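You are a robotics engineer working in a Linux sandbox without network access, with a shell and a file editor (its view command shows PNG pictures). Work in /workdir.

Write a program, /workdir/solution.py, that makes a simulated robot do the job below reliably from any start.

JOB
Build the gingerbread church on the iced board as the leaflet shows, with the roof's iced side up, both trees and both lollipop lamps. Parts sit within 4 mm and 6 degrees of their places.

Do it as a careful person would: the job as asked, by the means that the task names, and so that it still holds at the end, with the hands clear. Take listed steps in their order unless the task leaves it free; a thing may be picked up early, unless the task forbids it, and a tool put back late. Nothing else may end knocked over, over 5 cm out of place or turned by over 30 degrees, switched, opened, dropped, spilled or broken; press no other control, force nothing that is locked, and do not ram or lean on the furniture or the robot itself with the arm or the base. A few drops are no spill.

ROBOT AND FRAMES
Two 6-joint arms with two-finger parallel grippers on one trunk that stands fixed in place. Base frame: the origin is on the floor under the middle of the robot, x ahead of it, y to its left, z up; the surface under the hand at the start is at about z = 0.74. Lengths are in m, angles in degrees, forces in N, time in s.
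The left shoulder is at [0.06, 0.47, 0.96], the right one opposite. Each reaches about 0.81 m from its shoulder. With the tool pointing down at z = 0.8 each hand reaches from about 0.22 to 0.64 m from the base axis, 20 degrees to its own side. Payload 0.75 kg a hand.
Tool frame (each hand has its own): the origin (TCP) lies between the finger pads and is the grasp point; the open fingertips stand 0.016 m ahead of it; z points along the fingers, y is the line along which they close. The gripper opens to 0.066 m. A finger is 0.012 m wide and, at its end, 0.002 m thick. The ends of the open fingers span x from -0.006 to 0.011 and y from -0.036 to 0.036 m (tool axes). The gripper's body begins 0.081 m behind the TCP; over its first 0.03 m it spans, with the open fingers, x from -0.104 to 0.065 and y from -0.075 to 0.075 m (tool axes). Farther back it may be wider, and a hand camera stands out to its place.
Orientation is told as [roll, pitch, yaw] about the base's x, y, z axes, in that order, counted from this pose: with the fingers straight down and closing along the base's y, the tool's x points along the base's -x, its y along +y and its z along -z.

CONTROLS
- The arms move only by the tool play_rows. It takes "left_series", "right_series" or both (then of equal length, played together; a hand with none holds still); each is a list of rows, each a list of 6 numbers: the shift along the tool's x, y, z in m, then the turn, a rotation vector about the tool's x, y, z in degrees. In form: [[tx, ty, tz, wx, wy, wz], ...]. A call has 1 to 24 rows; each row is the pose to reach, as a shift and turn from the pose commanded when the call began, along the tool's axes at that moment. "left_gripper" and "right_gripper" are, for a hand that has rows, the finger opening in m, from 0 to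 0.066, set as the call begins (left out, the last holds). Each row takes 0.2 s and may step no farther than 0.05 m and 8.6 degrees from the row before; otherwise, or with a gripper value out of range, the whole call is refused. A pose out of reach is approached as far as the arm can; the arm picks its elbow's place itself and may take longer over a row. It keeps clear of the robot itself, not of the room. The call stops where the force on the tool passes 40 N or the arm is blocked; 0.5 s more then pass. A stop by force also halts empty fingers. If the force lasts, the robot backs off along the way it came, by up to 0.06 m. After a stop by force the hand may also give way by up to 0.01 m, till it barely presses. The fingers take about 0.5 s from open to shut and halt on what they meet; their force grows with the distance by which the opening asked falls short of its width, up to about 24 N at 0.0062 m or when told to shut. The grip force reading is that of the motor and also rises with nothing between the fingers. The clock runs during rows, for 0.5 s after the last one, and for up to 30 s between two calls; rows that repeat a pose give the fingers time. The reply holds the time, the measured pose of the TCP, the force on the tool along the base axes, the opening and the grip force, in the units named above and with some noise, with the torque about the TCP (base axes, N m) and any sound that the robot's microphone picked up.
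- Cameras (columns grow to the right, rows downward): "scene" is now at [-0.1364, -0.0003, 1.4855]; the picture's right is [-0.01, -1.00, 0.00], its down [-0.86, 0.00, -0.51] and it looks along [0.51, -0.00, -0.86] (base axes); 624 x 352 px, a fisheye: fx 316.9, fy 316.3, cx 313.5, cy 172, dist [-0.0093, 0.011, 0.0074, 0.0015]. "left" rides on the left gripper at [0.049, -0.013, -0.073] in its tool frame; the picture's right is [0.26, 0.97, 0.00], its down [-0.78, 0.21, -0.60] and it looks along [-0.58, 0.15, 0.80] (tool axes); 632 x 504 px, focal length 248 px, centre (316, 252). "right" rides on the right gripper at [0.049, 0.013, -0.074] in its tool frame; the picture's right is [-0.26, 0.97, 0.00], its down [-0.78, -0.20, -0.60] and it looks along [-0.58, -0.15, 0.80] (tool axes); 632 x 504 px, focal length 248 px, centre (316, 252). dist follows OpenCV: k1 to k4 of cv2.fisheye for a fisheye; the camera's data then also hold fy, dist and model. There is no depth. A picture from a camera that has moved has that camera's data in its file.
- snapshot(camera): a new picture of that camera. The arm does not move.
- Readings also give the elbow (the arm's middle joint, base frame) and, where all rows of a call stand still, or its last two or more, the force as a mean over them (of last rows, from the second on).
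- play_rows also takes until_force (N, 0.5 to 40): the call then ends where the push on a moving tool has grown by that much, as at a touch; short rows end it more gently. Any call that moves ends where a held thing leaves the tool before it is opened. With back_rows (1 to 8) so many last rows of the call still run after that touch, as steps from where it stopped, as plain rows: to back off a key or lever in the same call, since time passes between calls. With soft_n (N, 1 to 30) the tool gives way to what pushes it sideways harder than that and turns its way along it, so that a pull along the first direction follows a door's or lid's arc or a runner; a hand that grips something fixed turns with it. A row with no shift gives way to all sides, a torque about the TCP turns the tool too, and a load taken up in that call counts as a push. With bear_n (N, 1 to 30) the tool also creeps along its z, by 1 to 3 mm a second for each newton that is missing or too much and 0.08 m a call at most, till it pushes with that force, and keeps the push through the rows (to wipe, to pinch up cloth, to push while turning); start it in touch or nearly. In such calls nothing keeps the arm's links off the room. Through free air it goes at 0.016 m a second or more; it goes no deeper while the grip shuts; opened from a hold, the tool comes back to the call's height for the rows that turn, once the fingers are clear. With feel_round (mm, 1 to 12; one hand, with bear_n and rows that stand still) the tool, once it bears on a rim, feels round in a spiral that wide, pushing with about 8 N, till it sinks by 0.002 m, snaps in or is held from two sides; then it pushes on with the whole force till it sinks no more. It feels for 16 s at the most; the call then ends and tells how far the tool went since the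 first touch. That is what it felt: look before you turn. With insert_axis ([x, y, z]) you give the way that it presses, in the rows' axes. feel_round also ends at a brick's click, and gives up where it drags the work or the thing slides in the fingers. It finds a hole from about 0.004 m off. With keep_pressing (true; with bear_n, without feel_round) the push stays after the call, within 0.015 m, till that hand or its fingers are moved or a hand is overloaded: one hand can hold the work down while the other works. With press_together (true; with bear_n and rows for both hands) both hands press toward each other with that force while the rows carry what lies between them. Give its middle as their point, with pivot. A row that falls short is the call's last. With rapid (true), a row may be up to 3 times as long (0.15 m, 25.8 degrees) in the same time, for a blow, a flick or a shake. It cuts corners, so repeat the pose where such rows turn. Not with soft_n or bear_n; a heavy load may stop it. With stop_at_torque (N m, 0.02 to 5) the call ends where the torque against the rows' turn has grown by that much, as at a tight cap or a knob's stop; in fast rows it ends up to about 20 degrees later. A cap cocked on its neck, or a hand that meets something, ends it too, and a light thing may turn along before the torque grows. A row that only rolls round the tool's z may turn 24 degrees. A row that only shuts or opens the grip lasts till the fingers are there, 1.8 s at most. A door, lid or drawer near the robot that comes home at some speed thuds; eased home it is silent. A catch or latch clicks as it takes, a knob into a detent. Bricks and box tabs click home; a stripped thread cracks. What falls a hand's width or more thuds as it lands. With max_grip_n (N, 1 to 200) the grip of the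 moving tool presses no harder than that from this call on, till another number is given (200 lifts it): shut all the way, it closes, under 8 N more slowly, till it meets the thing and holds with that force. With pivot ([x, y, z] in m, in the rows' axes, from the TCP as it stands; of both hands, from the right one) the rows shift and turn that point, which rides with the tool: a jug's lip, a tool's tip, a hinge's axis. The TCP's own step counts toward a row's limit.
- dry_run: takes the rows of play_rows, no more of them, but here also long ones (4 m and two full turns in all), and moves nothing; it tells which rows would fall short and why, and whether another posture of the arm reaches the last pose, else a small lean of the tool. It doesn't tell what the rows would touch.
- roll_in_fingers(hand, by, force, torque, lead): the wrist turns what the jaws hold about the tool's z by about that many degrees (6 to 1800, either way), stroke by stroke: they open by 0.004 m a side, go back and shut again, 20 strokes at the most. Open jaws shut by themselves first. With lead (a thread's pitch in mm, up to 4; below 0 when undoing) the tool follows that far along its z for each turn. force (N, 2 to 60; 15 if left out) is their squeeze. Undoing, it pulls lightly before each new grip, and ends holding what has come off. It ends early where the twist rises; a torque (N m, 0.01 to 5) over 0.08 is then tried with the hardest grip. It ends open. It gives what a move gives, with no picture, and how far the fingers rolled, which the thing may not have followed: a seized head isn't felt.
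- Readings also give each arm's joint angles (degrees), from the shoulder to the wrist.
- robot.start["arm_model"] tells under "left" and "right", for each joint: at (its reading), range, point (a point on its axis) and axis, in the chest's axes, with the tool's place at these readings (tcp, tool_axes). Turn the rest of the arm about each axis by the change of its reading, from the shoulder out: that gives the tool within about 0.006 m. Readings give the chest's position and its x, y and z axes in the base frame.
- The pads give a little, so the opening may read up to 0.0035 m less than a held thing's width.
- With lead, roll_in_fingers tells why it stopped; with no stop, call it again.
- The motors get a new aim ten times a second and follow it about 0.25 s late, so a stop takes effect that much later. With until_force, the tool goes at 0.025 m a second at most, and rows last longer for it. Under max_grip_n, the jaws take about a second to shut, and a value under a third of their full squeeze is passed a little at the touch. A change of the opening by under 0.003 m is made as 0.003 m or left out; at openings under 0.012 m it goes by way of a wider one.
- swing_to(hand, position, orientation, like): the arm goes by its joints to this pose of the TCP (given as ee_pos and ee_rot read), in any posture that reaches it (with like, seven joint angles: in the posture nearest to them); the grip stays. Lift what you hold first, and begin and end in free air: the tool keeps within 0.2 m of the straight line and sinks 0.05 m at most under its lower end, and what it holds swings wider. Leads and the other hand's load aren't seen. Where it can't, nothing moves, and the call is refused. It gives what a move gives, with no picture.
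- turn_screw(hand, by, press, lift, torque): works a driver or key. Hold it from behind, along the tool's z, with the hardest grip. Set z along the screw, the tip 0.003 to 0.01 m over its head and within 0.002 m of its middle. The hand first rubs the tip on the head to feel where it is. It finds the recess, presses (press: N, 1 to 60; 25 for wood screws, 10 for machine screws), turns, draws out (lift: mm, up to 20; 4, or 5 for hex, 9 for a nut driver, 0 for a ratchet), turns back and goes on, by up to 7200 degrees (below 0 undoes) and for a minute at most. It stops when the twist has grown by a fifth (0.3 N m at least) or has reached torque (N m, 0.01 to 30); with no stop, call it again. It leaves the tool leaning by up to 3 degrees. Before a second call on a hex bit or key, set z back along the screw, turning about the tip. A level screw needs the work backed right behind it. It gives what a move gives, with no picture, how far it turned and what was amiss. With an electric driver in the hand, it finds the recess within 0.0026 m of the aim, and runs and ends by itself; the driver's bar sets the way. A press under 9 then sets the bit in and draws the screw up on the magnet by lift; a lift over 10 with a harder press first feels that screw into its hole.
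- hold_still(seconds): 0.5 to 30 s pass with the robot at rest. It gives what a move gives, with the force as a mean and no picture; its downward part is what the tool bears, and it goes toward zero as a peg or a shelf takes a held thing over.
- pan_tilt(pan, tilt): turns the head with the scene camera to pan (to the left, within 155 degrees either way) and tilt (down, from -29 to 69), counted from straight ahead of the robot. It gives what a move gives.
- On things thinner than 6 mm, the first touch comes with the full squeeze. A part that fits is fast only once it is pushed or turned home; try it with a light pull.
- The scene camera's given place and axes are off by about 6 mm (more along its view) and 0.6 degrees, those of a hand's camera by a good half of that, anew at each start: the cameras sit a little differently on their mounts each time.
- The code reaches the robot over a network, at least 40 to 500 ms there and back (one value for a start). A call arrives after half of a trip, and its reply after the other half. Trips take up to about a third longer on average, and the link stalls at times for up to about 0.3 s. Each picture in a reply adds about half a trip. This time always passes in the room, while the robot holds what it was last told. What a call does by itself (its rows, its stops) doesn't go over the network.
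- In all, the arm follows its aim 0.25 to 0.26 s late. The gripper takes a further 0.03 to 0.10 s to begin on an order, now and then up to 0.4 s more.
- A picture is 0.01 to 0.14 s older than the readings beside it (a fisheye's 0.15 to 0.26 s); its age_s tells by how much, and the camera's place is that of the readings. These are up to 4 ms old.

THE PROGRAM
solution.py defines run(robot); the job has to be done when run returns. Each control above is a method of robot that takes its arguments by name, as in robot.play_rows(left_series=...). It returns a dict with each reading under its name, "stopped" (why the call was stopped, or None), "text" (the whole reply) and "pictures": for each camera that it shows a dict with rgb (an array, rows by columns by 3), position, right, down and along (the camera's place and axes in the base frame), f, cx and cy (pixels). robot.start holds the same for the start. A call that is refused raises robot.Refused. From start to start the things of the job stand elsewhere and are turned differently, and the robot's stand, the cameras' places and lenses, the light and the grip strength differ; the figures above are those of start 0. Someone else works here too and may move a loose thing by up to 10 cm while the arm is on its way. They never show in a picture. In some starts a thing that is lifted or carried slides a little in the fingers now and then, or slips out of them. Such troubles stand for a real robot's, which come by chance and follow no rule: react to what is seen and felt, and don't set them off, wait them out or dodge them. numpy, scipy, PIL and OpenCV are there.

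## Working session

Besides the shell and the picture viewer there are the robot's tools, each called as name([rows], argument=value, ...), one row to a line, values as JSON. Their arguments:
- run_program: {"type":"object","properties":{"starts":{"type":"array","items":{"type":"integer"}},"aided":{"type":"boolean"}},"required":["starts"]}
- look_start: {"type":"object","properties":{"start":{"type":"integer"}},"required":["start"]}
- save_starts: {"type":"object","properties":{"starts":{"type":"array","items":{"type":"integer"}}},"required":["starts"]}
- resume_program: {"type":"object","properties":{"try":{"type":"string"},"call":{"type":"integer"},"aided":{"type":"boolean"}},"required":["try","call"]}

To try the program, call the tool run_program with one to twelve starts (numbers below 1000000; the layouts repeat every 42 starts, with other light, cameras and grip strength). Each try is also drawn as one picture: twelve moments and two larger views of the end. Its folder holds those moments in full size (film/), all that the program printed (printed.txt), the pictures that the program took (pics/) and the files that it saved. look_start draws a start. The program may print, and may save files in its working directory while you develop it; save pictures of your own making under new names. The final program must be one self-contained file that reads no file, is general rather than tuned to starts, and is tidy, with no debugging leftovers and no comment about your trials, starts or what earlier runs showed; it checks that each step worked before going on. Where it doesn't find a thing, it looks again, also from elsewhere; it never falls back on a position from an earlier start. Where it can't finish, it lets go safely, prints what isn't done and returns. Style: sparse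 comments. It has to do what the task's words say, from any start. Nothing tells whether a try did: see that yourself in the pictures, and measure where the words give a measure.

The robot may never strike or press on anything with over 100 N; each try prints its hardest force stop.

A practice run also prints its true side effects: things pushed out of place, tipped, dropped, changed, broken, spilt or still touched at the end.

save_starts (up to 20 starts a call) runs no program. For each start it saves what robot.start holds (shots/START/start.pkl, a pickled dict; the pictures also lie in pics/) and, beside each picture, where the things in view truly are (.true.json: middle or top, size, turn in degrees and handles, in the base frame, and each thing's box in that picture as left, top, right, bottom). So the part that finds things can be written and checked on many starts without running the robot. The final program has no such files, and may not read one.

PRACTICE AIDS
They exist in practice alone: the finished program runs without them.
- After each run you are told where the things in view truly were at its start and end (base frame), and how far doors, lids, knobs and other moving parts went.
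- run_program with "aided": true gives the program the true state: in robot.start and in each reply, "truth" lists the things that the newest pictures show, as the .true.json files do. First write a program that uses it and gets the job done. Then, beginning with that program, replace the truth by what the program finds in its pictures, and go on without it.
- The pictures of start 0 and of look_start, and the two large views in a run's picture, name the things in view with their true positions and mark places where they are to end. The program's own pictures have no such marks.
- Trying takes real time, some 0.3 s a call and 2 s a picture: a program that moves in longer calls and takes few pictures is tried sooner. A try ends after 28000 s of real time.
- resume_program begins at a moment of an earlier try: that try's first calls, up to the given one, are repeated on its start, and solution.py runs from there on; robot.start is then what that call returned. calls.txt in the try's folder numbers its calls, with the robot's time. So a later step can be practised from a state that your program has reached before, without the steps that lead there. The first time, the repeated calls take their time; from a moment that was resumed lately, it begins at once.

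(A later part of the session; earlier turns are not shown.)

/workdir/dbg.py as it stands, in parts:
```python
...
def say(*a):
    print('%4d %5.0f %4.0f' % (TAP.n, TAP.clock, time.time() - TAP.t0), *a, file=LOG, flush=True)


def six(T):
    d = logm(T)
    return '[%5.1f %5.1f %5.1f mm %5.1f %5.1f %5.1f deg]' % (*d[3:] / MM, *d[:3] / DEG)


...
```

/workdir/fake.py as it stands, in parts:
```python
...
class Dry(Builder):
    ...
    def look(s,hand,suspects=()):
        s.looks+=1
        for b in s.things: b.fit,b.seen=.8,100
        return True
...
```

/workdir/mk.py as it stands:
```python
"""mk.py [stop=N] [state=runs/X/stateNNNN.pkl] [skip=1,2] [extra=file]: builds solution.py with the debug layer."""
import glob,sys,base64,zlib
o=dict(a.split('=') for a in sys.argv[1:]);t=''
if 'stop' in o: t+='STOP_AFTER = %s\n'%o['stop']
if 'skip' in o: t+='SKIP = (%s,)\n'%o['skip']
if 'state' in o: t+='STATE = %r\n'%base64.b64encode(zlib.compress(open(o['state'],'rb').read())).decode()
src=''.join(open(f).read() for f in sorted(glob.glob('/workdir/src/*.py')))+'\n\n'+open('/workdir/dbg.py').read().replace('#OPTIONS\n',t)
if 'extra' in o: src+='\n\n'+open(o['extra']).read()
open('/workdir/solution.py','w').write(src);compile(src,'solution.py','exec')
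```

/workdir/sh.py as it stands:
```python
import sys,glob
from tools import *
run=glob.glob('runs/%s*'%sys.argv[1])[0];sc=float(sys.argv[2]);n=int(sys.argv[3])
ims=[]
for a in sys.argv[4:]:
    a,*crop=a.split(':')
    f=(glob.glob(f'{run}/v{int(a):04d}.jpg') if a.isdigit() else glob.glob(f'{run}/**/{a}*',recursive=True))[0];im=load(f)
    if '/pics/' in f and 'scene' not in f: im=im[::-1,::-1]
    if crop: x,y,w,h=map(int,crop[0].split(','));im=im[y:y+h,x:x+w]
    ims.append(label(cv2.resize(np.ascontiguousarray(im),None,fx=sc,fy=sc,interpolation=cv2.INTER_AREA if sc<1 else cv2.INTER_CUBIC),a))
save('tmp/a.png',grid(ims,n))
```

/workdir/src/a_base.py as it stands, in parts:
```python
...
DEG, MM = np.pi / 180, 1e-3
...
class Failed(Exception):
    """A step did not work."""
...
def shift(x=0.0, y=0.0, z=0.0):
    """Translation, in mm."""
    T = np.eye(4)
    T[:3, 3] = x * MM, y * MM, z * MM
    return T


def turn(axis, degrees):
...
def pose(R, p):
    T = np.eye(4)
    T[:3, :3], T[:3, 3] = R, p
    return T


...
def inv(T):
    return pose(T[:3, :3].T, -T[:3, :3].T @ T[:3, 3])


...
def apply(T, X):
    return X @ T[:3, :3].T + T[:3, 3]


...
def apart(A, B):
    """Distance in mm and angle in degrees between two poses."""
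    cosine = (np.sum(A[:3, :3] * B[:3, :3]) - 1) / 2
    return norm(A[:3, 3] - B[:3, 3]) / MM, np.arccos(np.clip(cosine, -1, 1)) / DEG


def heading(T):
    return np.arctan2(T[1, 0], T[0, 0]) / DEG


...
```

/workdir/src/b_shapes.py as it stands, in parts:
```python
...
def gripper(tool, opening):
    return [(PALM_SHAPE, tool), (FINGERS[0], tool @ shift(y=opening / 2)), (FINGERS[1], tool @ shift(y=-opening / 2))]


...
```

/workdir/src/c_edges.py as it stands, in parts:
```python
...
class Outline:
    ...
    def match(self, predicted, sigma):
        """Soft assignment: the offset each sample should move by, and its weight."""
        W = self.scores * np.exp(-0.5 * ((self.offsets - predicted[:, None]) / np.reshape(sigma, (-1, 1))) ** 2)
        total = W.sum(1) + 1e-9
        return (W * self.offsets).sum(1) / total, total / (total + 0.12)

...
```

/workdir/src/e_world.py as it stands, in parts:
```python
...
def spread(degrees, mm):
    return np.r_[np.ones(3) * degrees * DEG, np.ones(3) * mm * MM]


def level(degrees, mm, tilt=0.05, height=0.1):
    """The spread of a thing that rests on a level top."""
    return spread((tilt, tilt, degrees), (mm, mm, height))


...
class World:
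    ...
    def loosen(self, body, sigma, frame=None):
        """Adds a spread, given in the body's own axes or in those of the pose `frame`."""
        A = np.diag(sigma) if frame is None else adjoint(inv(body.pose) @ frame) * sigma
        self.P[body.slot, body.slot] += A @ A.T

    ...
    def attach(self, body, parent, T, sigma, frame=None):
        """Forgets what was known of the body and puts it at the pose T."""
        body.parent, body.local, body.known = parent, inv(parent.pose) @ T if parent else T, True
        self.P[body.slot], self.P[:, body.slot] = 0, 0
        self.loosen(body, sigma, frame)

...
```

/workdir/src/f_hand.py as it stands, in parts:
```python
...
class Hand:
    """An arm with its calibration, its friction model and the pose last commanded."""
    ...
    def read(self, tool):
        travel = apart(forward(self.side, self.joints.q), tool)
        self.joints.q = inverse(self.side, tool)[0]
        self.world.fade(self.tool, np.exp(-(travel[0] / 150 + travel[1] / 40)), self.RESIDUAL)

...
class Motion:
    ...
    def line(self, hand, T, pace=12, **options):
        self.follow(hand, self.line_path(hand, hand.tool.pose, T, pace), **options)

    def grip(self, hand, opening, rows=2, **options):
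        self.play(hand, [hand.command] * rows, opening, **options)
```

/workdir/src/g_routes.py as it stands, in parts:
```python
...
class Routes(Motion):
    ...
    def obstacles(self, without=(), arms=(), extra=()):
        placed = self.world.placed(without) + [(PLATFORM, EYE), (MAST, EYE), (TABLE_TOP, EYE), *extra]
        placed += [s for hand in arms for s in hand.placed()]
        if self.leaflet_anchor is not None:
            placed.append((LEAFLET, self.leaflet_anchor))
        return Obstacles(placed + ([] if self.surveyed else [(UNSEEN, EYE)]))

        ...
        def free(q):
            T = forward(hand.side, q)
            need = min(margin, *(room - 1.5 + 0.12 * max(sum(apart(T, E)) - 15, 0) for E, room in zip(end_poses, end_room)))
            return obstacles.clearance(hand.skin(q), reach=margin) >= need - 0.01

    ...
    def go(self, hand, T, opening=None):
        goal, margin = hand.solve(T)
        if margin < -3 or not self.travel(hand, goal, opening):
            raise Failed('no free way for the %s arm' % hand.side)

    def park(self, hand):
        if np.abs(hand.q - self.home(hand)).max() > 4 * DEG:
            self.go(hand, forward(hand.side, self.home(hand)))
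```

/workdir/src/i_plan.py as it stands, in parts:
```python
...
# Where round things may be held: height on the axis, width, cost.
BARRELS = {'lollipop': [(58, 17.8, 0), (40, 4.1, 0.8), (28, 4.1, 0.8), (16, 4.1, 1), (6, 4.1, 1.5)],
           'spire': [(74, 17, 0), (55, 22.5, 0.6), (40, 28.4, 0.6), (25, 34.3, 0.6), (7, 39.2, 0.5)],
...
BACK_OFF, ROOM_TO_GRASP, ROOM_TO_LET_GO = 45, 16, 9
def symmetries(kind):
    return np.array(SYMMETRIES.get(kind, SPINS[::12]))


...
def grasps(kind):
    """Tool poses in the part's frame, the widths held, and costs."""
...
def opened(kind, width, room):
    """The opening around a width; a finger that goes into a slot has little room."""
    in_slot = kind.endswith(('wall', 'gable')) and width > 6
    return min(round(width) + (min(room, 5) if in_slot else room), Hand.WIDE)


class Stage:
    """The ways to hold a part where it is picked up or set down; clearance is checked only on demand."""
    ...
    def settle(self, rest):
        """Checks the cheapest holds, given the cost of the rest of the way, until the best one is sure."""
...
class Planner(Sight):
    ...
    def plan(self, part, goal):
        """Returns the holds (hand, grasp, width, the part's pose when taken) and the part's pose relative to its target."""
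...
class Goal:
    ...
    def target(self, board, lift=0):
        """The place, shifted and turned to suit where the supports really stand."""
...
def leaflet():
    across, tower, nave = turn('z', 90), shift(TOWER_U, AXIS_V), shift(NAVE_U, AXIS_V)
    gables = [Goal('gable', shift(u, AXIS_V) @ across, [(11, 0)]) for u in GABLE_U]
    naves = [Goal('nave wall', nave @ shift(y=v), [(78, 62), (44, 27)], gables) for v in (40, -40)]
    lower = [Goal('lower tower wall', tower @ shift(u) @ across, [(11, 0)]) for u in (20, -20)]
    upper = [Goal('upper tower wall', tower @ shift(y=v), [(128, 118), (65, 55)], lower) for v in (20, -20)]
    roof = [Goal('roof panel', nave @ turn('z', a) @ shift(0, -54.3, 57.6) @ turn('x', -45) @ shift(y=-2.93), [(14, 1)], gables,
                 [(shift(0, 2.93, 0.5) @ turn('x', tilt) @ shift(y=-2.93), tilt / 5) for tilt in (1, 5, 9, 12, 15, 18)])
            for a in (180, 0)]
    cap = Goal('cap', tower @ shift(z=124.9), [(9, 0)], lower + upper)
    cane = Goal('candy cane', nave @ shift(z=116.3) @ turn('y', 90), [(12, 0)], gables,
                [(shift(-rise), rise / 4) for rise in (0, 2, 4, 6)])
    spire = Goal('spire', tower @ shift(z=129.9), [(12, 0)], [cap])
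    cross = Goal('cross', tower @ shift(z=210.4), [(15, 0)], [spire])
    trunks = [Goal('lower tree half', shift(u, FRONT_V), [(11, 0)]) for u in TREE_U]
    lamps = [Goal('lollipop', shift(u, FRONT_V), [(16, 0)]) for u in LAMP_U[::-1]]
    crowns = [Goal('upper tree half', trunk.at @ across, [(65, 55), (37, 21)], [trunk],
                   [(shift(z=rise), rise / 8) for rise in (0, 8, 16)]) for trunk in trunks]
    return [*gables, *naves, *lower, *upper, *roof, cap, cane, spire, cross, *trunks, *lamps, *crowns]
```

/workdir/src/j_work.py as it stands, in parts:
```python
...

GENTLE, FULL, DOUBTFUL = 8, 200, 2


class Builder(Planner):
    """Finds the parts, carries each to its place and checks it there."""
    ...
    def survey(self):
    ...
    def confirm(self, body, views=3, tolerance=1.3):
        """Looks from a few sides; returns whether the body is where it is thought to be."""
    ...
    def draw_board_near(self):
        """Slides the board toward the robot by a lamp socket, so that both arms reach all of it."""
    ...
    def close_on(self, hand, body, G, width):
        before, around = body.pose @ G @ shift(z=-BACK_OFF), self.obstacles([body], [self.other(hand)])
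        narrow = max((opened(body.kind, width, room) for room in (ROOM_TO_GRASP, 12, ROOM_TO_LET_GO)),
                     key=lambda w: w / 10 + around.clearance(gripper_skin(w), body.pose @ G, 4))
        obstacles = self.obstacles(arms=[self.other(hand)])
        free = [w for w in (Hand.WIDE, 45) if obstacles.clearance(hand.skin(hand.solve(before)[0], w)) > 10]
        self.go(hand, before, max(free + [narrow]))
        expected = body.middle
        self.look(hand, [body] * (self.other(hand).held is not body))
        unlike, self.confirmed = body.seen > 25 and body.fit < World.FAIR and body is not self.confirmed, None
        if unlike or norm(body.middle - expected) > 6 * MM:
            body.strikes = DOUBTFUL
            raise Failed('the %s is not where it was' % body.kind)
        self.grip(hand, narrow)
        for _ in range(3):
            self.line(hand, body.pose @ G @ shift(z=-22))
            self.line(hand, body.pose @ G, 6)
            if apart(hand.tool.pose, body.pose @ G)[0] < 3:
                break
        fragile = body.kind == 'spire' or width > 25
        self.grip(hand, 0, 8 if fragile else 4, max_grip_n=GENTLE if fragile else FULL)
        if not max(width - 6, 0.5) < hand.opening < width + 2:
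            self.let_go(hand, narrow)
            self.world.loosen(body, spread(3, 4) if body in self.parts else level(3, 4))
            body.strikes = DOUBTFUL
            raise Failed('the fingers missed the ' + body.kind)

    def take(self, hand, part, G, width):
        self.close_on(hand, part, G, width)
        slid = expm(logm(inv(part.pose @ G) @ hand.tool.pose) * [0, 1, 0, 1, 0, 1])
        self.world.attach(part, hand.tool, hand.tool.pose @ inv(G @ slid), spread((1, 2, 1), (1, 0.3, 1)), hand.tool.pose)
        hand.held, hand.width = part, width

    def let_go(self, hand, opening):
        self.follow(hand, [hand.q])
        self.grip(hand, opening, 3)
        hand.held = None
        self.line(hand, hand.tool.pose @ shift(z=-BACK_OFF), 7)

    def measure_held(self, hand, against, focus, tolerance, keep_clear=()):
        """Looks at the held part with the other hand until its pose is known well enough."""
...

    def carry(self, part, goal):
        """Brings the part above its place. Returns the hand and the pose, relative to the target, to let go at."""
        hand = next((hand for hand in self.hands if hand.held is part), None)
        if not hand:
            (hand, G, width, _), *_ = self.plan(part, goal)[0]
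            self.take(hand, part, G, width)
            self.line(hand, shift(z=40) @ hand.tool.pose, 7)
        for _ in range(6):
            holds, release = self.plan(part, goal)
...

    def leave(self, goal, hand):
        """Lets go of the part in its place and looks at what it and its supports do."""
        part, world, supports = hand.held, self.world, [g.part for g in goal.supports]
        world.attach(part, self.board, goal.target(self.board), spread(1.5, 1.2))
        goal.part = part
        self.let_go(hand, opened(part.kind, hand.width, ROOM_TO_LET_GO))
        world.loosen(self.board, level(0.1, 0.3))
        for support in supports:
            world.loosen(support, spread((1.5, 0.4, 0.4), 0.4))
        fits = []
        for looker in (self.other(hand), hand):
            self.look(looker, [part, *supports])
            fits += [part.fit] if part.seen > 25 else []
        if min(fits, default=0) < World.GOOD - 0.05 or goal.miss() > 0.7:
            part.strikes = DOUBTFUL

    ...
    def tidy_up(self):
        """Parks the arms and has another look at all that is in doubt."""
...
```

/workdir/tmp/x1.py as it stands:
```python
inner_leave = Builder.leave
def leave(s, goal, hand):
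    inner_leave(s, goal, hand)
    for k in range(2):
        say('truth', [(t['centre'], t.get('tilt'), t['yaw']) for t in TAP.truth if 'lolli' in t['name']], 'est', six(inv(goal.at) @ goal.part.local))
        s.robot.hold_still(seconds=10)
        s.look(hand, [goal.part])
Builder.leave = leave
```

```bash
cd /workdir && cat > lg.sh <<'E'
#!/bin/bash
# lg.sh RUN from to : compact log; K=regex of bodies to keep in look lines
awk -v a=${2:-0} -v b=${3:-99999} '$1>=a && $1<=b' runs/$1*/log.txt | grep -v uncertainty | sed -E 's/ +/ /g; s/^ ?([0-9]+) [0-9]+ [0-9]+/\1/; s/\[ /[/g' | python3 -c "
import sys,re,os
K=os.environ.get('K')
for l in sys.stdin:
    l=l.rstrip()
    if K and ' look ' in l: l=' '.join(w for w in l.split() if ':' not in w or re.match(K,w))
    l=re.sub(r'(-?\d+\.\d) (-?\d+\.\d) (-?\d+\.\d) deg\] f',r'] f',l).replace(' mm ]',']')
    print(l[:int(os.environ.get('W',150))])"
E
K='lo2|bo' ./lg.sh 030_start3 40 202
```

```text
40 grip l 0 -> 16.9
41 line l off [3.9 0.9 0.1] f [6. -6.6 -4. ]
43 grip l 40 -> 40.0
44 line l off [0.0 0.3 0.2] f [-1.3 -0.5 -3.5]
45 look l bo0:74/287 lo21:76/69 lo22:77/121
46 draw_board_near [354.39 29.18 750.11] -90.0 (11.5s)
46 checkpoint 46
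46 ===== 16 lollipop
48 look l bo0:65/243 lo21:80/108 lo22:80/96
49 confirm lollipop True true-est -
49 plan l [-9. -2. 67.] dir [0.84 0.22 -0.5 ] release [0.0 0.0 0.0 mm -0.0 0.0 -60.0 deg]
51 look l bo0:72/299 lo21:73/110 lo22:80/122
52 grip l 34 -> 34.0
53 line l off [-0.6 -0.6 0.9] f [0.7 -2. 1.9]
54 line l off [0.3 -0.3 0.7] f [0.2 -0.3 1.7]
55 grip l 0 -> 12.8
55 take lollipop [0.1 -0.0 0.4 mm -0.0 -0.0 -0.0 deg] (5.5s)
56 line l off [-0.2 0.1 -0.1] f [-0.9 0.4 -4.3]
56 plan l [-9. -2. 67.] dir [0.84 0.22 -0.5 ] release [0.0 0.0 0.0 mm 0.0 0.0 -60.0 deg]
59 look l bo0:73/254 lo22:52/108
62 look r bo0:69/94 lo21:71/71 lo22:64/94
62 measure_held lollipop in hand [-8.1 -2.2 66.7 mm -15.5 119.3 9.6 deg] true-est - (6.6s)
63 line l off [0.5 -0.9 -0.2] f [-5. 4.3 2.1] part [1.2 0.8 15.8 mm 0.2 -0.2 0.1 deg]
64 line l off [-0.3 -0.4 1.8] f [-5.3 5. 6.3] part [0.4 -0.4 -0.2 mm -0.1 -0.0 -0.1 deg]
66 grip l 27 -> 26.6
67 line l off [-0.3 1.0 -0.5] f [-0.8 0.1 -2.9]
68 look r bo0:67/98 lo21:71/72 lo22:68/116
69 look l bo0:69/324 lo22:53/104
69 truth [([0.267, 0.218, 0.757], 90, -19.0)] est [0.4 -0.6 -0.1 mm -1.3 -9.3 0.2 deg]
71 look l bo0:69/319 lo22:55/105
71 truth [([0.267, 0.218, 0.757], 90, -19.0)] est [0.6 -0.5 -0.2 mm -1.2 -9.4 0.3 deg]
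73 look l bo0:69/324 lo22:53/107
73 placed 16 lollipop [0.7 -0.4 -0.2 mm -1.1 -9.5 0.3 deg] true-est -
79 look l bo0:71/520 lo22:58/71
79 FAILED in close_on the lollipop is not where it was
79 FAILED in take the lollipop is not where it was
79 FAILED in straighten the lollipop is not where it was
83 look l bo0:73/308 lo21:80/92 lo22:75/121
85 look l bo0:76/241 lo21:75/68 lo22:65/96
86 confirm lollipop True true-est - (8.2s)
88 look l bo0:71/523 lo22:62/73
88 FAILED in close_on the lollipop is not where it was
88 FAILED in take the lollipop is not where it was
88 FAILED in straighten the lollipop is not where it was
91 look l bo0:73/211 lo21:77/53 lo22:65/99
93 look l bo0:73/411 lo21:76/128 lo22:63/109
94 confirm lollipop True true-est - (6.4s)
94 checkpoint 94
94 ===== 17 lollipop
96 look l bo0:78/52 lo21:78/98
97 confirm lollipop True true-est [3.8 3.5 0.1] tilt 90 yaw -19.0
97 plan l [-12. 3. 3.] dir [0.97 -0.26 -0. ] > r [-2. -1. 60.] dir [-0.43 -0.25 -0.87] release [0.0 0.0 0.0 mm 0.0 0.0 -45.0 deg]
99 look l lo21:82/121
100 grip l 13 -> 12.4
101 line l off [0.9 0.0 0.3] f [0.7 -0.1 2.6]
102 line l off [-0.1 -0.8 0.1] f [1.5 -1.2 2. ]
103 grip l 0 -> 2.3
103 take lollipop [0.5 -0.0 0.0 mm 0.0 0.2 0.0 deg] (5.4s)
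104 line l off [-1.3 -0.5 0.2] f [-1.2 0.7 -4. ]
104 plan l [-12. 3. 3.] dir [0.97 -0.26 0. ] > r [-1. -1. 60.] dir [-0.35 -0.35 -0.87] release [0.0 0.0 0.0 mm 0.0 0.0 -60.0 deg]
107 look r bo0:64/297 lo21:74/106 lo22:66/96
107 measure_held lollipop in hand [-11.4 3.1 3.9 mm 118.4 -14.8 119.6 deg] true-est [3.3 2.4 -0.3] tilt 55 yaw -33.0
110 look r bo0:63/161 lo21:61/98 lo22:59/83
111 grip r 34 -> 34.0
112 line r off [0.1 -1.1 -1.4] f [-1.4 -5.4 1.3]
113 line r off [0.2 -0.1 -1.2] f [-0.7 -5.5 0.7]
114 grip r 0 -> 10.4
116 grip r 34 -> 33.8
117 line r off [-0.1 0.5 -0.0] f [0.7 5.7 -3.9]
117 FAILED in close_on the fingers missed the lollipop
117 FAILED in take the fingers missed the lollipop
117 FAILED in carry the fingers missed the lollipop
120 checkpoint 120
120 ===== 17 lollipop
120 plan l [-11. 3. 4.] dir [0.97 -0.25 0.01] > r [-1. -1. 60.] dir [-0.35 -0.35 -0.87] release [0.0 0.0 0.0 mm 0.0 0.0 -60.0 deg]
123 look r bo0:63/576 lo21:45/78 lo22:75/63
125 look r bo0:58/426 lo21:59/99 lo22:54/105
125 measure_held lollipop in hand [-10.0 2.5 4.8 mm 118.1 -19.0 124.4 deg] true-est [3.8 1.7 1. ] tilt 33 yaw 10.0 (9.1s)
128 look r bo0:68/39 lo21:14/102 lo22:72/94
128 FAILED in close_on the lollipop is not where it was
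128 FAILED in take the lollipop is not where it was
128 FAILED in carry the lollipop is not where it was
132 checkpoint 132
132 ===== 17 lollipop
132 plan l [-10. 3. 5.] dir [0.97 -0.25 0.04] > r [-1. -1. 60.] dir [-0.35 -0.35 -0.87] release [0.0 0.0 0.0 mm 0.0 0.0 -60.0 deg]
135 look r bo0:55/590 lo21:71/96 lo22:62/47
135 measure_held lollipop in hand [-11.5 3.3 4.3 mm 119.2 -18.4 123.3 deg] true-est [3.7 3.2 0.6] tilt 86 yaw -10.0
138 look r bo0:65/597 lo21:57/106 lo22:62/66
139 grip r 34 -> 33.8
140 line r off [-0.0 0.0 -1.0] f [-0.4 -5.7 1.1]
141 line r off [0.6 -2.5 -2.6] f [-0.2 -4.7 1.7]
142 line r off [1.0 -0.3 1.0] f [1. -2. -3.8]
143 line r off [0.1 -0.3 -0.4] f [0. 1.7 2.2]
144 grip r 0 -> 9.5
146 grip r 34 -> 34.4
147 line r off [0.4 0.4 0.6] f [0.4 0.8 -3.4]
147 FAILED in close_on the fingers missed the lollipop
147 FAILED in take the fingers missed the lollipop
147 FAILED in carry the fingers missed the lollipop
150 checkpoint 150
150 ===== 17 lollipop
150 plan l [-11. 3. 4.] dir [0.97 -0.24 0.02] > r [-1. -1. 60.] dir [-0.35 -0.35 -0.87] release [0.0 0.0 0.0 mm 0.0 0.0 -60.0 deg]
153 look r bo0:60/264 lo21:49/84
156 look r bo0:62/603 lo21:29/89 lo22:54/52
158 look r bo0:67/114 lo21:51/93
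158 measure_held lollipop in hand [-12.4 3.7 3.5 mm 121.3 -18.6 123.9 deg] true-est [3.2 2.9 -0.6] tilt 34 yaw 3.0 (15.9s)
161 look r bo0:64/31 lo21:48/100 lo22:61/57
162 grip r 34 -> 34.0
163 line r off [0.4 -0.7 0.7] f [-2.9 -5.7 -0.3]
164 line r off [1.1 -1.0 -0.5] f [-4.3 -7.6 -0.8]
165 grip r 0 -> 8.6
167 grip r 34 -> 34.4
168 line r off [0.5 -0.2 0.5] f [4.8 8.3 0.6]
168 FAILED in close_on the fingers missed the lollipop
168 FAILED in take the fingers missed the lollipop
168 FAILED in carry the fingers missed the lollipop
171 checkpoint 171
171 ===== 17 lollipop
171 plan l [-12. 4. 4.] dir [0.98 -0.21 0.01] > r [4. 4. 62.] dir [-0.35 -0.35 -0.87] release [0.0 0.0 0.0 mm 0.0 0.0 -45.0 deg]
175 look r bo0:62/467 lo21:31/77 lo22:69/48
179 look r bo0:62/288 lo21:33/105 lo22:65/65
181 look r bo0:61/220 lo21:36/96 lo22:71/35
181 measure_held lollipop in hand [-12.3 3.5 3.5 mm 121.4 -18.3 124.1 deg] true-est [4. 3. -0.7] tilt 61 yaw -36.0 (21.2s)
184 look r bo0:60/336 lo21:46/69 lo22:62/76
185 grip r 34 -> 34.0
186 line r off [-0.3 0.1 -0.2] f [-3. -4.1 1.6]
187 line r off [-0.3 0.1 0.2] f [-2.7 -4.6 2.1]
188 grip r 0 -> 9.7
190 grip r 34 -> 33.7
191 line r off [0.3 0.4 0.4] f [3.1 4.4 -3.6]
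191 FAILED in close_on the fingers missed the lollipop
191 FAILED in take the fingers missed the lollipop
191 FAILED in carry the fingers missed the lollipop
194 checkpoint 194
194 ===== 17 lollipop
194 plan l [-12. 5. 8.] dir [0.98 -0.21 0. ] > r [0. 0. 65.] dir [-0.35 -0.35 -0.87] release [0.0 0.0 0.0 mm 0.0 0.0 -60.0 deg]
197 look r bo0:63/378 lo21:46/113
200 look r bo0:59/451 lo21:21/127 lo22:66/70
202 look r bo0:59/418 lo21:17/102
202 FAILED in measure_held things do not look as expected around the held lollipop
202 FAILED in carry things do not look as expected around the held lollipop
202 Traceback (most recent call last):
202 end [array([0.82, 0.06, -0.04, -3.14, 0.97, -3.73]), array([-0.21, 0.28, -0.05, -0.63, 2.31, -1.08])]
```

```bash
cd /workdir && grep -h '!!' runs/030*/log.txt | cut -c1-250; sed -n 58,64p runs/030_start3/calls.txt | cut -c1-250; for s in 5 10; do echo start $s; K='lo2' ./lg.sh 030_start$s 0 400 | grep -E "grip . 0|plan|placed|truth|FAILED in (close|meas)|straighten l|hunt|=====" | cut -c1-140; done; python3 sh.py 030_start3 0.5 3 69 107 110 128 161 202
```

```text
58 139.0 s play_rows
59 139.1 s snapshot
60 145.6 s play_rows
61 147.4 s play_rows
62 147.5 s snapshot
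63 149.9 s play_rows
64 152.3 s play_rows
start 5
12 hunt lollipop [285. 325. 752.] 0.73 [-0.61 -0.79 0.06] [-35.4 5.1 30.2] tilt 0 yaw -90.0
12 hunt lollipop [244. 333. 776.] 0.75 [0.05 0.01 1. ] [6. -3. 5.8] tilt 0 yaw -90.0
25 hunt cap [257. -92. 758.] 0.69 [0.02 0. 1. ] -
25 hunt spire [244. -161. 787.] 0.72 [-0.01 -0. 1. ] -
34 ===== 16 lollipop
39 plan l [-12. 3. 43.] dir [0.97 -0.26 0. ] > r [2. -1. 68.] dir [-0.48 0.13 -0.87] release [0.0 0.0 0.0 mm 0.0 0.0 165.0 deg]
45 grip l 0 -> 2.7
46 plan l [-12. 3. 44.] dir [0.97 -0.26 0. ] > r [4. -0. 70.] dir [-0.5 0. -0.87] release [0.0 0.0 0.0 mm 0.0 -0.0 150.0 deg]
57 grip r 0 -> 8.2
60 FAILED in close_on the fingers missed the lollipop
63 ===== 16 lollipop
63 plan l [-11. 3. 45.] dir [0.97 -0.25 -0.06] > r [4. -0. 70.] dir [-0.5 0. -0.87] release [0.0 0.0 0.0 mm 0.0 -0.0 150.0 deg]
74 plan l [-14. -1. 44.] dir [0.96 -0.25 -0.08] > r [4. -0. 70.] dir [-0.5 0. -0.87] release [0.0 0.0 0.0 mm 0.0 -0.0 150.0 deg]
85 grip r 0 -> 7.3
88 FAILED in close_on the fingers missed the lollipop
92 ===== 16 lollipop
92 plan l [-13. -0. 43.] dir [0.97 -0.24 -0.06] > r [2. -0. 68.] dir [-0.5 0. -0.87] release [0.0 0.0 0.0 mm 0.0 -0.0 150.0 deg]
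100 plan l [-10. -4. 45.] dir [0.96 -0.23 0.13] > r [2. 2. -0.] dir [-0.5 -0.5 0.71] > l [-1. -1. 60.] dir [-0.35 -0.35 -0.87] release [0.0 
105 plan l [-13. 1. 43.] dir [0.96 -0.23 0.17] > r [0. -1. 3.] dir [0. 1. -0.] > l [1. -1. 60.] dir [0.35 -0.35 -0.87] release [0.0 0.0 0.0 
117 grip r 0 -> 0.8
121 plan r [0. -3. 3.] dir [0. 1. 0.] > l [1. -1. 60.] dir [0.35 -0.35 -0.87] release [0.0 0.0 0.0 mm 0.0 0.0 -165.0 deg]
134 grip l 0 -> 6.7
137 FAILED in close_on the fingers missed the lollipop
141 ===== 16 lollipop
143 hunt lollipop [387. -399. 750.] 0.66 [-0.3 0.95 -0.02] -
147 FAILED in plan no way to carry the lollipop
147 ===== 16 lollipop
150 plan l [6. 0. 62.] dir [-0.5 -0. -0.87] release [0.0 0.0 0.0 mm -0.0 -0.0 0.0 deg]
156 grip l 0 -> 14.1
157 plan l [6. -0. 62.] dir [-0.5 -0. -0.87] release [0.0 0.0 0.0 mm -0.0 -0.0 0.0 deg]
171 truth [([0.433, 0.092, 0.784], 9, -32.0)] est [0.5 -2.5 -0.8 mm 2.9 6.3 -0.1 deg]
173 truth [([0.433, 0.092, 0.784], 9, -32.0)] est [0.5 -2.5 -0.9 mm 2.9 6.4 -0.1 deg]
175 placed 16 lollipop [0.5 -2.3 -1.0 mm 3.0 6.5 -0.1 deg] true-est [0.9 -2.6 0.6] tilt 9 yaw -32.0
187 grip l 0 -> 12.2
193 truth [([0.433, 0.086, 0.784], 9, -33.0)] est [-1.2 -1.3 -3.9 mm 2.5 -4.3 -0.0 deg]
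195 truth [([0.433, 0.086, 0.784], 9, -33.0)] est [-0.3 -1.0 -4.9 mm 2.7 -4.9 0.0 deg]
197 straighten lollipop [0.5 -0.7 -5.5 mm 2.8 -5.4 0.0 deg] (15.9s)
204 grip l 0 -> 11.5
207 FAILED in close_on the fingers missed the lollipop
218 ===== 17 lollipop
221 plan r [-13. 0. 9.] dir [1. -0. 0.] > l [-3. -0. 60.] dir [-0.26 0. -0.97] release [0.0 0.0 0.0 mm -0.0 -0.0 30.0 deg]
227 grip r 0 -> 2.5
228 plan r [-13. 0. 8.] dir [1. -0. -0.] > l [-3. 0. 60.] dir [-0.26 -0. -0.97] release [0.0 0.0 0.0 mm -0.0 -0.0 30.0 deg]
246 grip l 0 -> 7.3
249 FAILED in close_on the fingers missed the lollipop
253 ===== 17 lollipop
253 plan r [-11. -0. 9.] dir [1. -0. 0.02] > l [-1. -1. 60.] dir [-0.35 -0.35 -0.87] release [0.0 0.0 0.0 mm 0.0 -0.0 -45.0 deg]
262 FAILED in measure_held things do not look as expected around the held lollipop
265 ===== 17 lollipop
265 plan r [-11. -0. 9.] dir [1. -0. 0.02] > l [-1. -1. 60.] dir [-0.35 -0.35 -0.87] release [0.0 0.0 0.0 mm 0.0 -0.0 -45.0 deg]
275 FAILED in measure_held things do not look as expected around the held lollipop
278 ===== 17 lollipop
278 plan r [-13. 8. 16.] dir [0.99 -0.01 -0.1 ] > l [-1. 1. 60.] dir [-0.35 0.35 -0.87] release [0.0 0.0 0.0 mm -0.0 -0.0 45.0 deg]
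285 FAILED in measure_held things do not look as expected around the held lollipop
287 ===== 17 lollipop
287 plan r [-13. 8. 16.] dir [0.99 -0.01 -0.1 ] > l [4. -4. 62.] dir [-0.35 0.35 -0.87] release [0.0 0.0 0.0 mm -0.0 -0.0 45.0 deg]
296 FAILED in measure_held things do not look as expected around the held lollipop
300 ===== 17 lollipop
300 plan r [-13. 8. 15.] dir [0.99 -0.01 -0.1 ] > l [0. -0. 65.] dir [-0.35 0.35 -0.87] release [0.0 0.0 0.0 mm -0.0 -0.0 45.0 deg]
309 FAILED in measure_held things do not look as expected around the held lollipop
start 10
10 hunt lollipop [326. 312. 750.] 0.77 [-0.54 -0.84 0.04] [-2.8 5. 7.4] tilt 90 yaw -32.0
12 hunt lollipop [291. 287. 751.] 0.78 [-0.24 0.97 -0.02] [31.8 29.7 6.1] tilt 90 yaw -32.0
25 hunt cap [284. -45. 757.] 0.72 [-0. -0.02 1. ] -
25 hunt spire [294. -197. 791.] 0.70 [-0.01 0.02 1. ] -
40 grip l 0 -> 17.2
46 ===== 16 lollipop
49 plan l [-11. -0. 10.] dir [0.97 -0. 0.26] > r [0. 2. 64.] dir [-0. -0.71 -0.71] release [0.0 0.0 0.0 mm 0.0 0.0 -105.0 deg]
55 grip l 0 -> 2.6
56 plan l [-10. -0. 11.] dir [0.97 -0. 0.26] > r [0. -2. 64.] dir [-0. 0.71 -0.71] release [0.0 0.0 0.0 mm -0.0 0.0 75.0 deg]
70 grip r 0 -> 14.2
74 plan r [0. -0. 63.] dir [-0. 0.71 -0.7 ] release [0.0 0.0 0.0 mm -0.0 0.0 75.0 deg]
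85 truth [([0.323, 0.317, 0.757], 90, -32.0)] est [-0.7 1.4 1.1 mm -2.7 -0.9 0.1 deg]
87 truth [([0.323, 0.317, 0.757], 90, -32.0)] est [-0.9 1.5 1.0 mm -3.0 -1.3 0.1 deg]
89 placed 16 lollipop [-9.1 2.6 -3.3 mm -8.8 -4.7 0.6 deg] true-est -
91 ===== 16 lollipop
91 plan l [3. 0. 59.] dir [0. -0. -1.] release [0.0 0.0 0.0 mm -0.0 -0.0 0.0 deg]
93 FAILED in close_on the lollipop is not where it was
101 ===== 16 lollipop
101 plan l [3. 0. 59.] dir [0. -0. -1.] release [0.0 0.0 0.0 mm -0.0 -0.0 0.0 deg]
103 FAILED in close_on the lollipop is not where it was
112 ===== 16 lollipop
115 plan l [-13. 0. 16.] dir [0.97 0. 0.26] > r [-0. 5. 67.] dir [-0. -0.71 -0.71] release [0.0 0.0 0.0 mm -0.0 -0.0 -135.0 deg]
121 grip l 0 -> 2.3
122 plan l [-12. 0. 16.] dir [0.97 -0. 0.26] > r [0. -5. 67.] dir [-0. 0.71 -0.71] release [0.0 0.0 0.0 mm 0.0 -0.0 60.0 deg]
132 grip r 0 -> 13.9
137 plan r [0. -6. 66.] dir [-0. 0.71 -0.71] release [0.0 0.0 0.0 mm 0.0 -0.0 60.0 deg]
178 truth [([0.296, 0.175, 0.755], 82, -38.0)] est [2.6 11.8 -6.2 mm -10.5 10.8 1.4 deg]
180 truth [([0.296, 0.175, 0.755], 82, -38.0)] est [3.2 11.2 -6.0 mm -10.7 10.7 -0.3 deg]
182 placed 16 lollipop [3.2 11.2 -6.2 mm -10.7 10.6 1.9 deg] true-est [-35.4 -4.2 -22.2] tilt 82 yaw -38.0
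198 ===== 16 lollipop
198 plan l [-1. -2. 68.] dir [0.25 0.43 -0.87] release [0.0 0.0 0.0 mm 0.0 0.0 30.0 deg]
200 FAILED in close_on the lollipop is not where it was
215 ===== 16 lollipop
```

View /workdir/tmp/a.png

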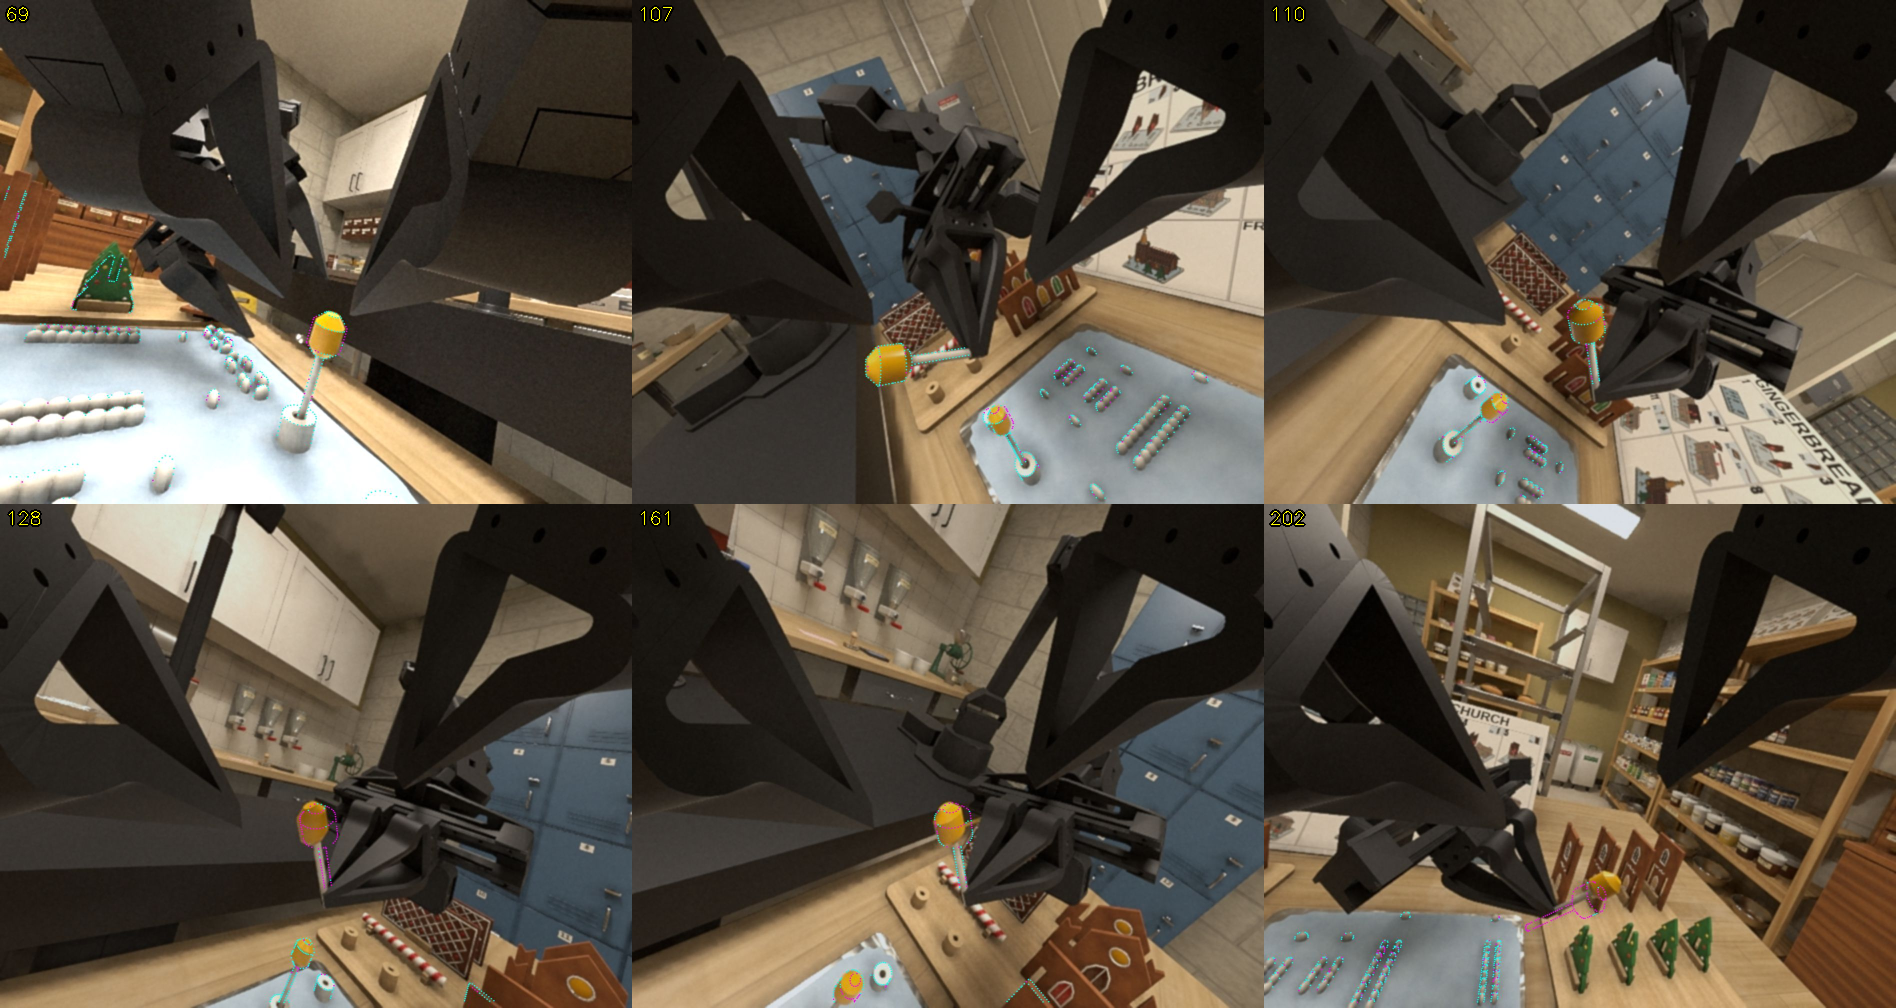

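```bash
cd /workdir && grep -h "tilt 0" runs/030_start5/log.txt | cut -c1-120 | tail -3; for r in 025 026 028 029; do grep -E "=====| part \[" runs/$r*/log.txt | sed -E 's/.*===== /\n/; s/.* part \[ *([-0-9.]+) +([-0-9.]+) +([-0-9.]+) mm.*/(\1 \2 \3)/' | tr '\n' ' ' | sed -E 's/  +/\n/g'; done | cut -c1-260
```

```text
  12    21   21 hunt lollipop [244. 333. 776.] 0.75 [0.05 0.01 1.  ] [ 6.  -3.   5.8] tilt 0 yaw -90.0 
  39    94   69 confirm lollipop True true-est [-38.    7.   25.5] tilt 0 yaw -90.0 (6.1s)
 150   415  260 confirm lollipop True true-est [ 3.2 -1.   0.2] tilt 0 yaw -90.0 
 0 gable (0.9 2.9 12.0) (3.4 -0.7 3.4) (-0.1 0.1 7.8) (-2.6 1.9 11.6) (0.3 1.0 -0.6)
1 gable (-2.1 -0.2 13.0) (-3.3 3.4 7.2) (2.3 0.5 5.2) (1.9 -2.3 6.2) (0.8 -0.4 -0.9)
2 nave wall (-1.5 0.5 72.4) (-2.1 0.9 58.4) (-1.3 -0.2 43.6) (0.7 0.7 28.5) (1.0 0.9 1.8)
3 nave wall (2.4 0.3 77.8) (3.1 0.8 61.5) (1.9 -0.4 43.9) (1.9 -0.9 27.7) (1.3 0.4 -0.0)
1 gable
1 gable
1 gable  2 nave wall (0.2 0.3 76.3) (-0.2 -0.0 62.7) (-0.7 -0.1 43.3) (-2.4 -1.2 20.7) (-0.3 0.3 -0.2)
3 nave wall (-1.7 0.1 74.2) (-1.3 -0.8 57.6) (-0.6 -0.6 44.1) (-1.7 -1.0 24.2) (0.1 0.2 -0.5)
4 lower tower wall (-0.1 -0.4 9.3) (0.6 0.6 -1.1)
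5 lower tower wall (-0.5 -0.1 9.8) (0.5 0.8 -0.4)
6 upper tower wall (0.4 -0.2 129.1) (0.7 -0.4 114.3) (-1.7 -0.4 62.9) (-1.4 -0.6 53.1) (-0.5 0.2 -0.1)
7 upper tower wall
7 upper tower wall (7.7 -1.8 136.0) (7.3 -2.6 124.1) (7.6 -2.6 138.0) (7.1 -2.8 133.4) (8.9 -1.6 129.3) (8.1 -3.3 134.4) (8.4 -2.3 134.9) (8.5 -2.0 125.0) (8.1 -3.1 133.6) (9.6 -3.1 134.9) (10.0 -2.7 123.7) (9.5 -1.9 137.0) (9.5 -2.3 136.1) (9.7 -2.8 124.7) (8
7 upper tower wall (5.2 -1.5 133.2) (7.6 -1.4 123.1) (8.6 -2.9 132.7) (5.5 -1.4 132.7) (6.7 0.4 120.5) (5.9 -1.7 129.0) (4.6 -3.6 128.7) (7.7 -1.4 124.4) (6.5 -2.4 132.6) (7.6 -1.6 130.9) (9.2 -1.3 124.8) (7.0 -2.8 132.3) (6.4 -1.9 131.1) (9.3 -2.1 124.6) (6.7
7 upper tower wall (5.8 -2.5 128.4) (7.0 -2.6 123.2) (5.7 -2.7 130.2) (4.6 -2.7 128.4) (6.8 -2.6 123.1) (6.4 -3.1 129.2) (6.0 -2.5 128.9) (7.9 -2.2 123.0) (5.4 -3.3 129.1) (4.9 -2.3 128.7) (7.1 -2.5 122.7) (5.8 -3.5 129.3) (5.7 -3.6 127.7) (7.8 -2.6 122.2) (5.
7 upper tower wall (2.9 -2.9 125.4) (6.3 -2.5 121.2) (3.6 -3.1 126.6) (3.4 -2.6 126.6) (4.5 -2.4 122.8) (3.9 -2.7 127.4) (3.5 -3.4 126.6) (5.2 -3.4 122.7) (3.5 -3.7 126.4) (3.3 -3.3 126.9) (6.9 -2.3 121.2) (4.4 -1.7 129.4) (3.3 -2.2 126.8) (5.3 -1.6 122.7) (3.
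8 roof panel (-0.4 -0.5 11.8) (0.9 -0.6 1.7)
9 roof panel (-0.8 0.8 15.5) (1.1 1.4 0.6)
10 cap (-0.3 -0.1 10.8) (-1.9 0.4 -0.2)
11 candy cane (0.2 -0.1 9.1) (0.2 -0.4 -0.0)
7 upper tower wall
7 upper tower wall
7 upper tower wall
7 upper tower wall
7 upper tower wall
7 upper tower wall  11 candy cane (0.5 0.7 13.2) (0.4 -0.2 -1.2)
12 spire (0.1 0.3 14.8) (-0.9 -1.0 2.2) (-0.9 -0.4 13.4) (3.0 -2.4 5.8) (-1.6 0.8 1.1)
13 cross (-0.5 -0.2 16.7) (-0.8 -0.6 -0.4)
14 lower tree half (2.3 -0.8 8.9) (-2.1 -0.9 2.6) (0.1 0.7 10.9) (0.5 0.8 11.7) (0.7 -0.6 1.6)
15 lower tree half (0.5 -0.5 10.3) (0.5 -0.3 -0.3)
16 lollipop (-1.6 0.5 15.7) (0.4 0.1 -0.3)
17 lollipop (1.2 0.1 16.5) (0.1 0.2 -1.3)
18 upper tree half (1.3 -0.5 66.5) (2.1 -1.1 51.1) (1.2 -0.7 36.6) (2.3 0.2 16.6) (0.8 -0.6 -1.7)
19 upper tree half (1.6 -1.3 63.0) (-0.5 0.4 53.3) (0.7 -0.6 36.9) (0.5 -0.5 17.9) (1.0 -0.4 0.0) 
```

```bash
cd /workdir
python3 - <<'E'
import re
s=open('src/j_work.py').read()
s=s.replace("""GENTLE, FULL, DOUBTFUL = 8, 200, 2

""","""DOUBTFUL = 2


def squeeze(kind, width):
    \"\"\"In N. A lamp's head and the spire dent, and plates crack when they are pressed edge to edge.\"\"\"
    return {'lollipop': 3 if width > 6 else 10, 'spire': 5}.get(kind, 8 if width > 25 else 18)

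""")
s=s.replace("""        fragile = body.kind == 'spire' or width > 25
        self.grip(hand, 0, 8 if fragile else 4, max_grip_n=GENTLE if fragile else FULL)
""","""        self.grip(hand, 0, 6, max_grip_n=squeeze(body.kind, width))
""")
old=s[s.index("    def carry(self"):s.index("    def leave(self")]
new='''    def measure_over(self, goal, hand, T):
        """Measures the held part against what it is to stand on, leaving the way to the tool pose T free."""
        self.look(hand, [self.board])
        way = gripper(T, Hand.WIDE) + gripper(T @ shift(z=-BACK_OFF), Hand.WIDE) + gripper(shift(z=goal.hover) @ T, Hand.WIDE)
        self.measure_held(hand, [g.part for g in goal.supports] or [self.board], hand.held.pose[:3, 3] - [0, 0, 10 * MM], 0.9, way)

    def carry(self, part, goal):
        """Brings the part above its place. Returns the hand and the pose, relative to the target, to let go at."""
        hand = next((hand for hand in self.hands if hand.held is part), None)
        if not hand:
            (hand, G, width, _), *_ = self.plan(part, goal)[0]
            self.take(hand, part, G, width)
            self.line(hand, shift(z=40) @ hand.tool.pose, 7)
        for _ in range(6):
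            holds, release = self.plan(part, goal)
            planned, other = inv(part.local), self.other(hand)
            if len(holds) > 1:
                _, G, width, at = holds[1]
                self.go(hand, at @ planned)
                self.measure_held(hand, [other.camera], part.middle, 1.5)
            else:
                T = goal.target(self.board) @ release @ planned
                self.go(hand, shift(z=goal.hover) @ T)
                self.measure_over(goal, hand, T)
            mm, degrees = apart(planned, inv(part.local))
            if mm > 4 or degrees > 7:
                self.park(other)
            elif len(holds) == 1:
                return hand, release
            else:
                self.take(other, part, G, width)
                self.let_go(hand, opened(part.kind, hand.width, ROOM_TO_GRASP))
                self.park(hand)
                hand = other
        raise Failed('the %s never came to lie well in a hand' % part.kind)

    def seat(self, goal, hand, release):
        """Lowers the part through each tight passage, measuring anew wherever it catches."""
        part = hand.held

        def tool_at(lift):
            return shift(z=lift) @ goal.target(self.board, lift) @ release @ inv(part.local)

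        def height():
            return (hand.tool.pose - tool_at(0))[2, 3] / MM

        def measure():
            self.world.loosen(self.board, level(0.1, 0.4))
            for support in goal.supports:
                self.world.loosen(support.part, spread(0.4, 0.3))
            self.measure_over(goal, hand, tool_at(0))

        def landed():
            if 0.8 < height() < 3:
                measure()
                gaps = apply(part.pose, part.shape.corners) - apply(tool_at(0) @ part.local, part.shape.corners)
                return gaps[:, 2].max() < 2.2 * MM
            return height() < 3

        for start, end in goal.gates:
            if height() > start + 3:
                self.line(hand, tool_at(start), 6)
            for attempt in range(8):
                self.line(hand, tool_at(end - 2 - attempt / 4), 4)
                if height() < end + 2 if end else landed():
                    break
                self.line(hand, tool_at(start), 6)
                measure()
            else:
                self.line(hand, tool_at(goal.hover), 5)
                raise Failed('the %s does not go in' % part.kind)
        self.leave(goal, hand)

'''
s=s.replace(old,new)
s=s.replace("world.attach(part, self.board, goal.target(self.board), spread(1.5, 1.2))","world.attach(part, self.board, goal.target(self.board), spread(5, 0.7) if part.kind == 'lollipop' else spread(1.5, 1.2))")
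open('src/j_work.py','w').write(s)
s=open('src/i_plan.py').read()
s=s.replace("[(78, 62), (44, 27)]","[(78, 62), (44, 27), (27, 0)]").replace("[(128, 118), (65, 55)]","[(128, 118), (65, 55), (55, 0)]").replace("[(65, 55), (37, 21)]","[(65, 55), (37, 21), (21, 0)]").replace("[(14, 1)]","[(14, 0)]")
s=s.replace("*trunks, *lamps, *crowns]","*trunks, *crowns, *lamps]")
s=s.replace("(16, 4.1, 1), (6, 4.1, 1.5)]","(18, 4.1, 1), (9, 4.1, 2)]")
open('src/i_plan.py','w').write(s)
E
python3 - <<'E'
import pickle,sys
sys.path.insert(0,'/workdir')
import os;os.chdir('/workdir')
from tools import start
t={tuple(start(n)['left_ee_pos']):n for n in range(50)}
print(len(t))
open('tmp/starts.py','w').write('STARTS = %r\n'%t)
E
cat tmp/starts.py > tmp/x1.py; cat >> tmp/x1.py <<'E'
def tilts(s):
    return [(t['centre'], t.get('tilt'), t['yaw']) for t in TAP.truth if 'lolli' in t['name']]

def release(s, goal, hand, height, cage):
    part = hand.held
    T = s.board.pose @ goal.at
    T[:3, :3] = (T @ turn('z', heading(inv(T) @ part.pose)))[:3, :3]
    s.line(hand, shift(z=5) @ T @ inv(part.local), 3)
    s.measure_over(goal, hand, hand.tool.pose)
    T = s.board.pose @ goal.at
    T[:3, :3] = (T @ turn('z', heading(inv(T) @ part.pose)))[:3, :3]
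    s.line(hand, shift(z=height) @ T @ inv(part.local), 2)
    say('RELEASE', height, cage, 'width', hand.width, six(inv(T) @ part.pose))
    if cage:
        s.grip(hand, hand.opening + cage, 5)
    s.grip(hand, opened(part.kind, hand.width, 12), 3)
    s.world.attach(part, s.board, T, spread(5, 0.7))
    goal.part, hand.held = part, None
    s.line(hand, hand.tool.pose @ shift(z=-BACK_OFF), 7)
    s.look(hand, [part]); s.look(s.other(hand), [part])
    say('RESULT', tilts(s), 'est', six(inv(T) @ part.pose))

def build(s):
    n = STARTS[tuple(TAP.start['left_ee_pos'])]
    s.survey(); s.draw_board_near()
    goal = s.goals[0]
    part = max(s.parts[-2:], key=lambda p: p.pose[2, 2])
    stick = n in (36, 40)
    G, W, C = grasps('lollipop')
    C += 5 * ((W > 6) == stick)
    s.confirm(part)
    Builder.leave = lambda *a: None
    s.seat(goal, *s.carry(part, goal))
    hand = next(h for h in s.hands if h.held)
    for height, cage in [(1.5, 3.2), (-1.5, 3.2), (1.5, 0), (-1.5, 0)] * 2:
        release(s, goal, hand, height, cage * (not stick))
        for k in range(3):
            try:
                s.tidy_up()
                stage = Stage(s.hands, part.pose @ symmetries(goal.kind), C, G, W, [opened(goal.kind, w, 9) for w in W], 3, s.obstacles([part]))
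                best = stage.settle(0)
                hand = s.hands[best[0]]
                s.take(hand, part, inv(part.pose) @ stage.chosen[best] @ G[best[1]], W[best[1]])
                break
            except Failed as e:
                say('again', e)
Builder.build = build
E
python3 mk.py skip=0,1,2,3,4,5,6,7,8,9,10,11,12,13,14,15,16,17 extra=tmp/x1.py
```

```text
50
```

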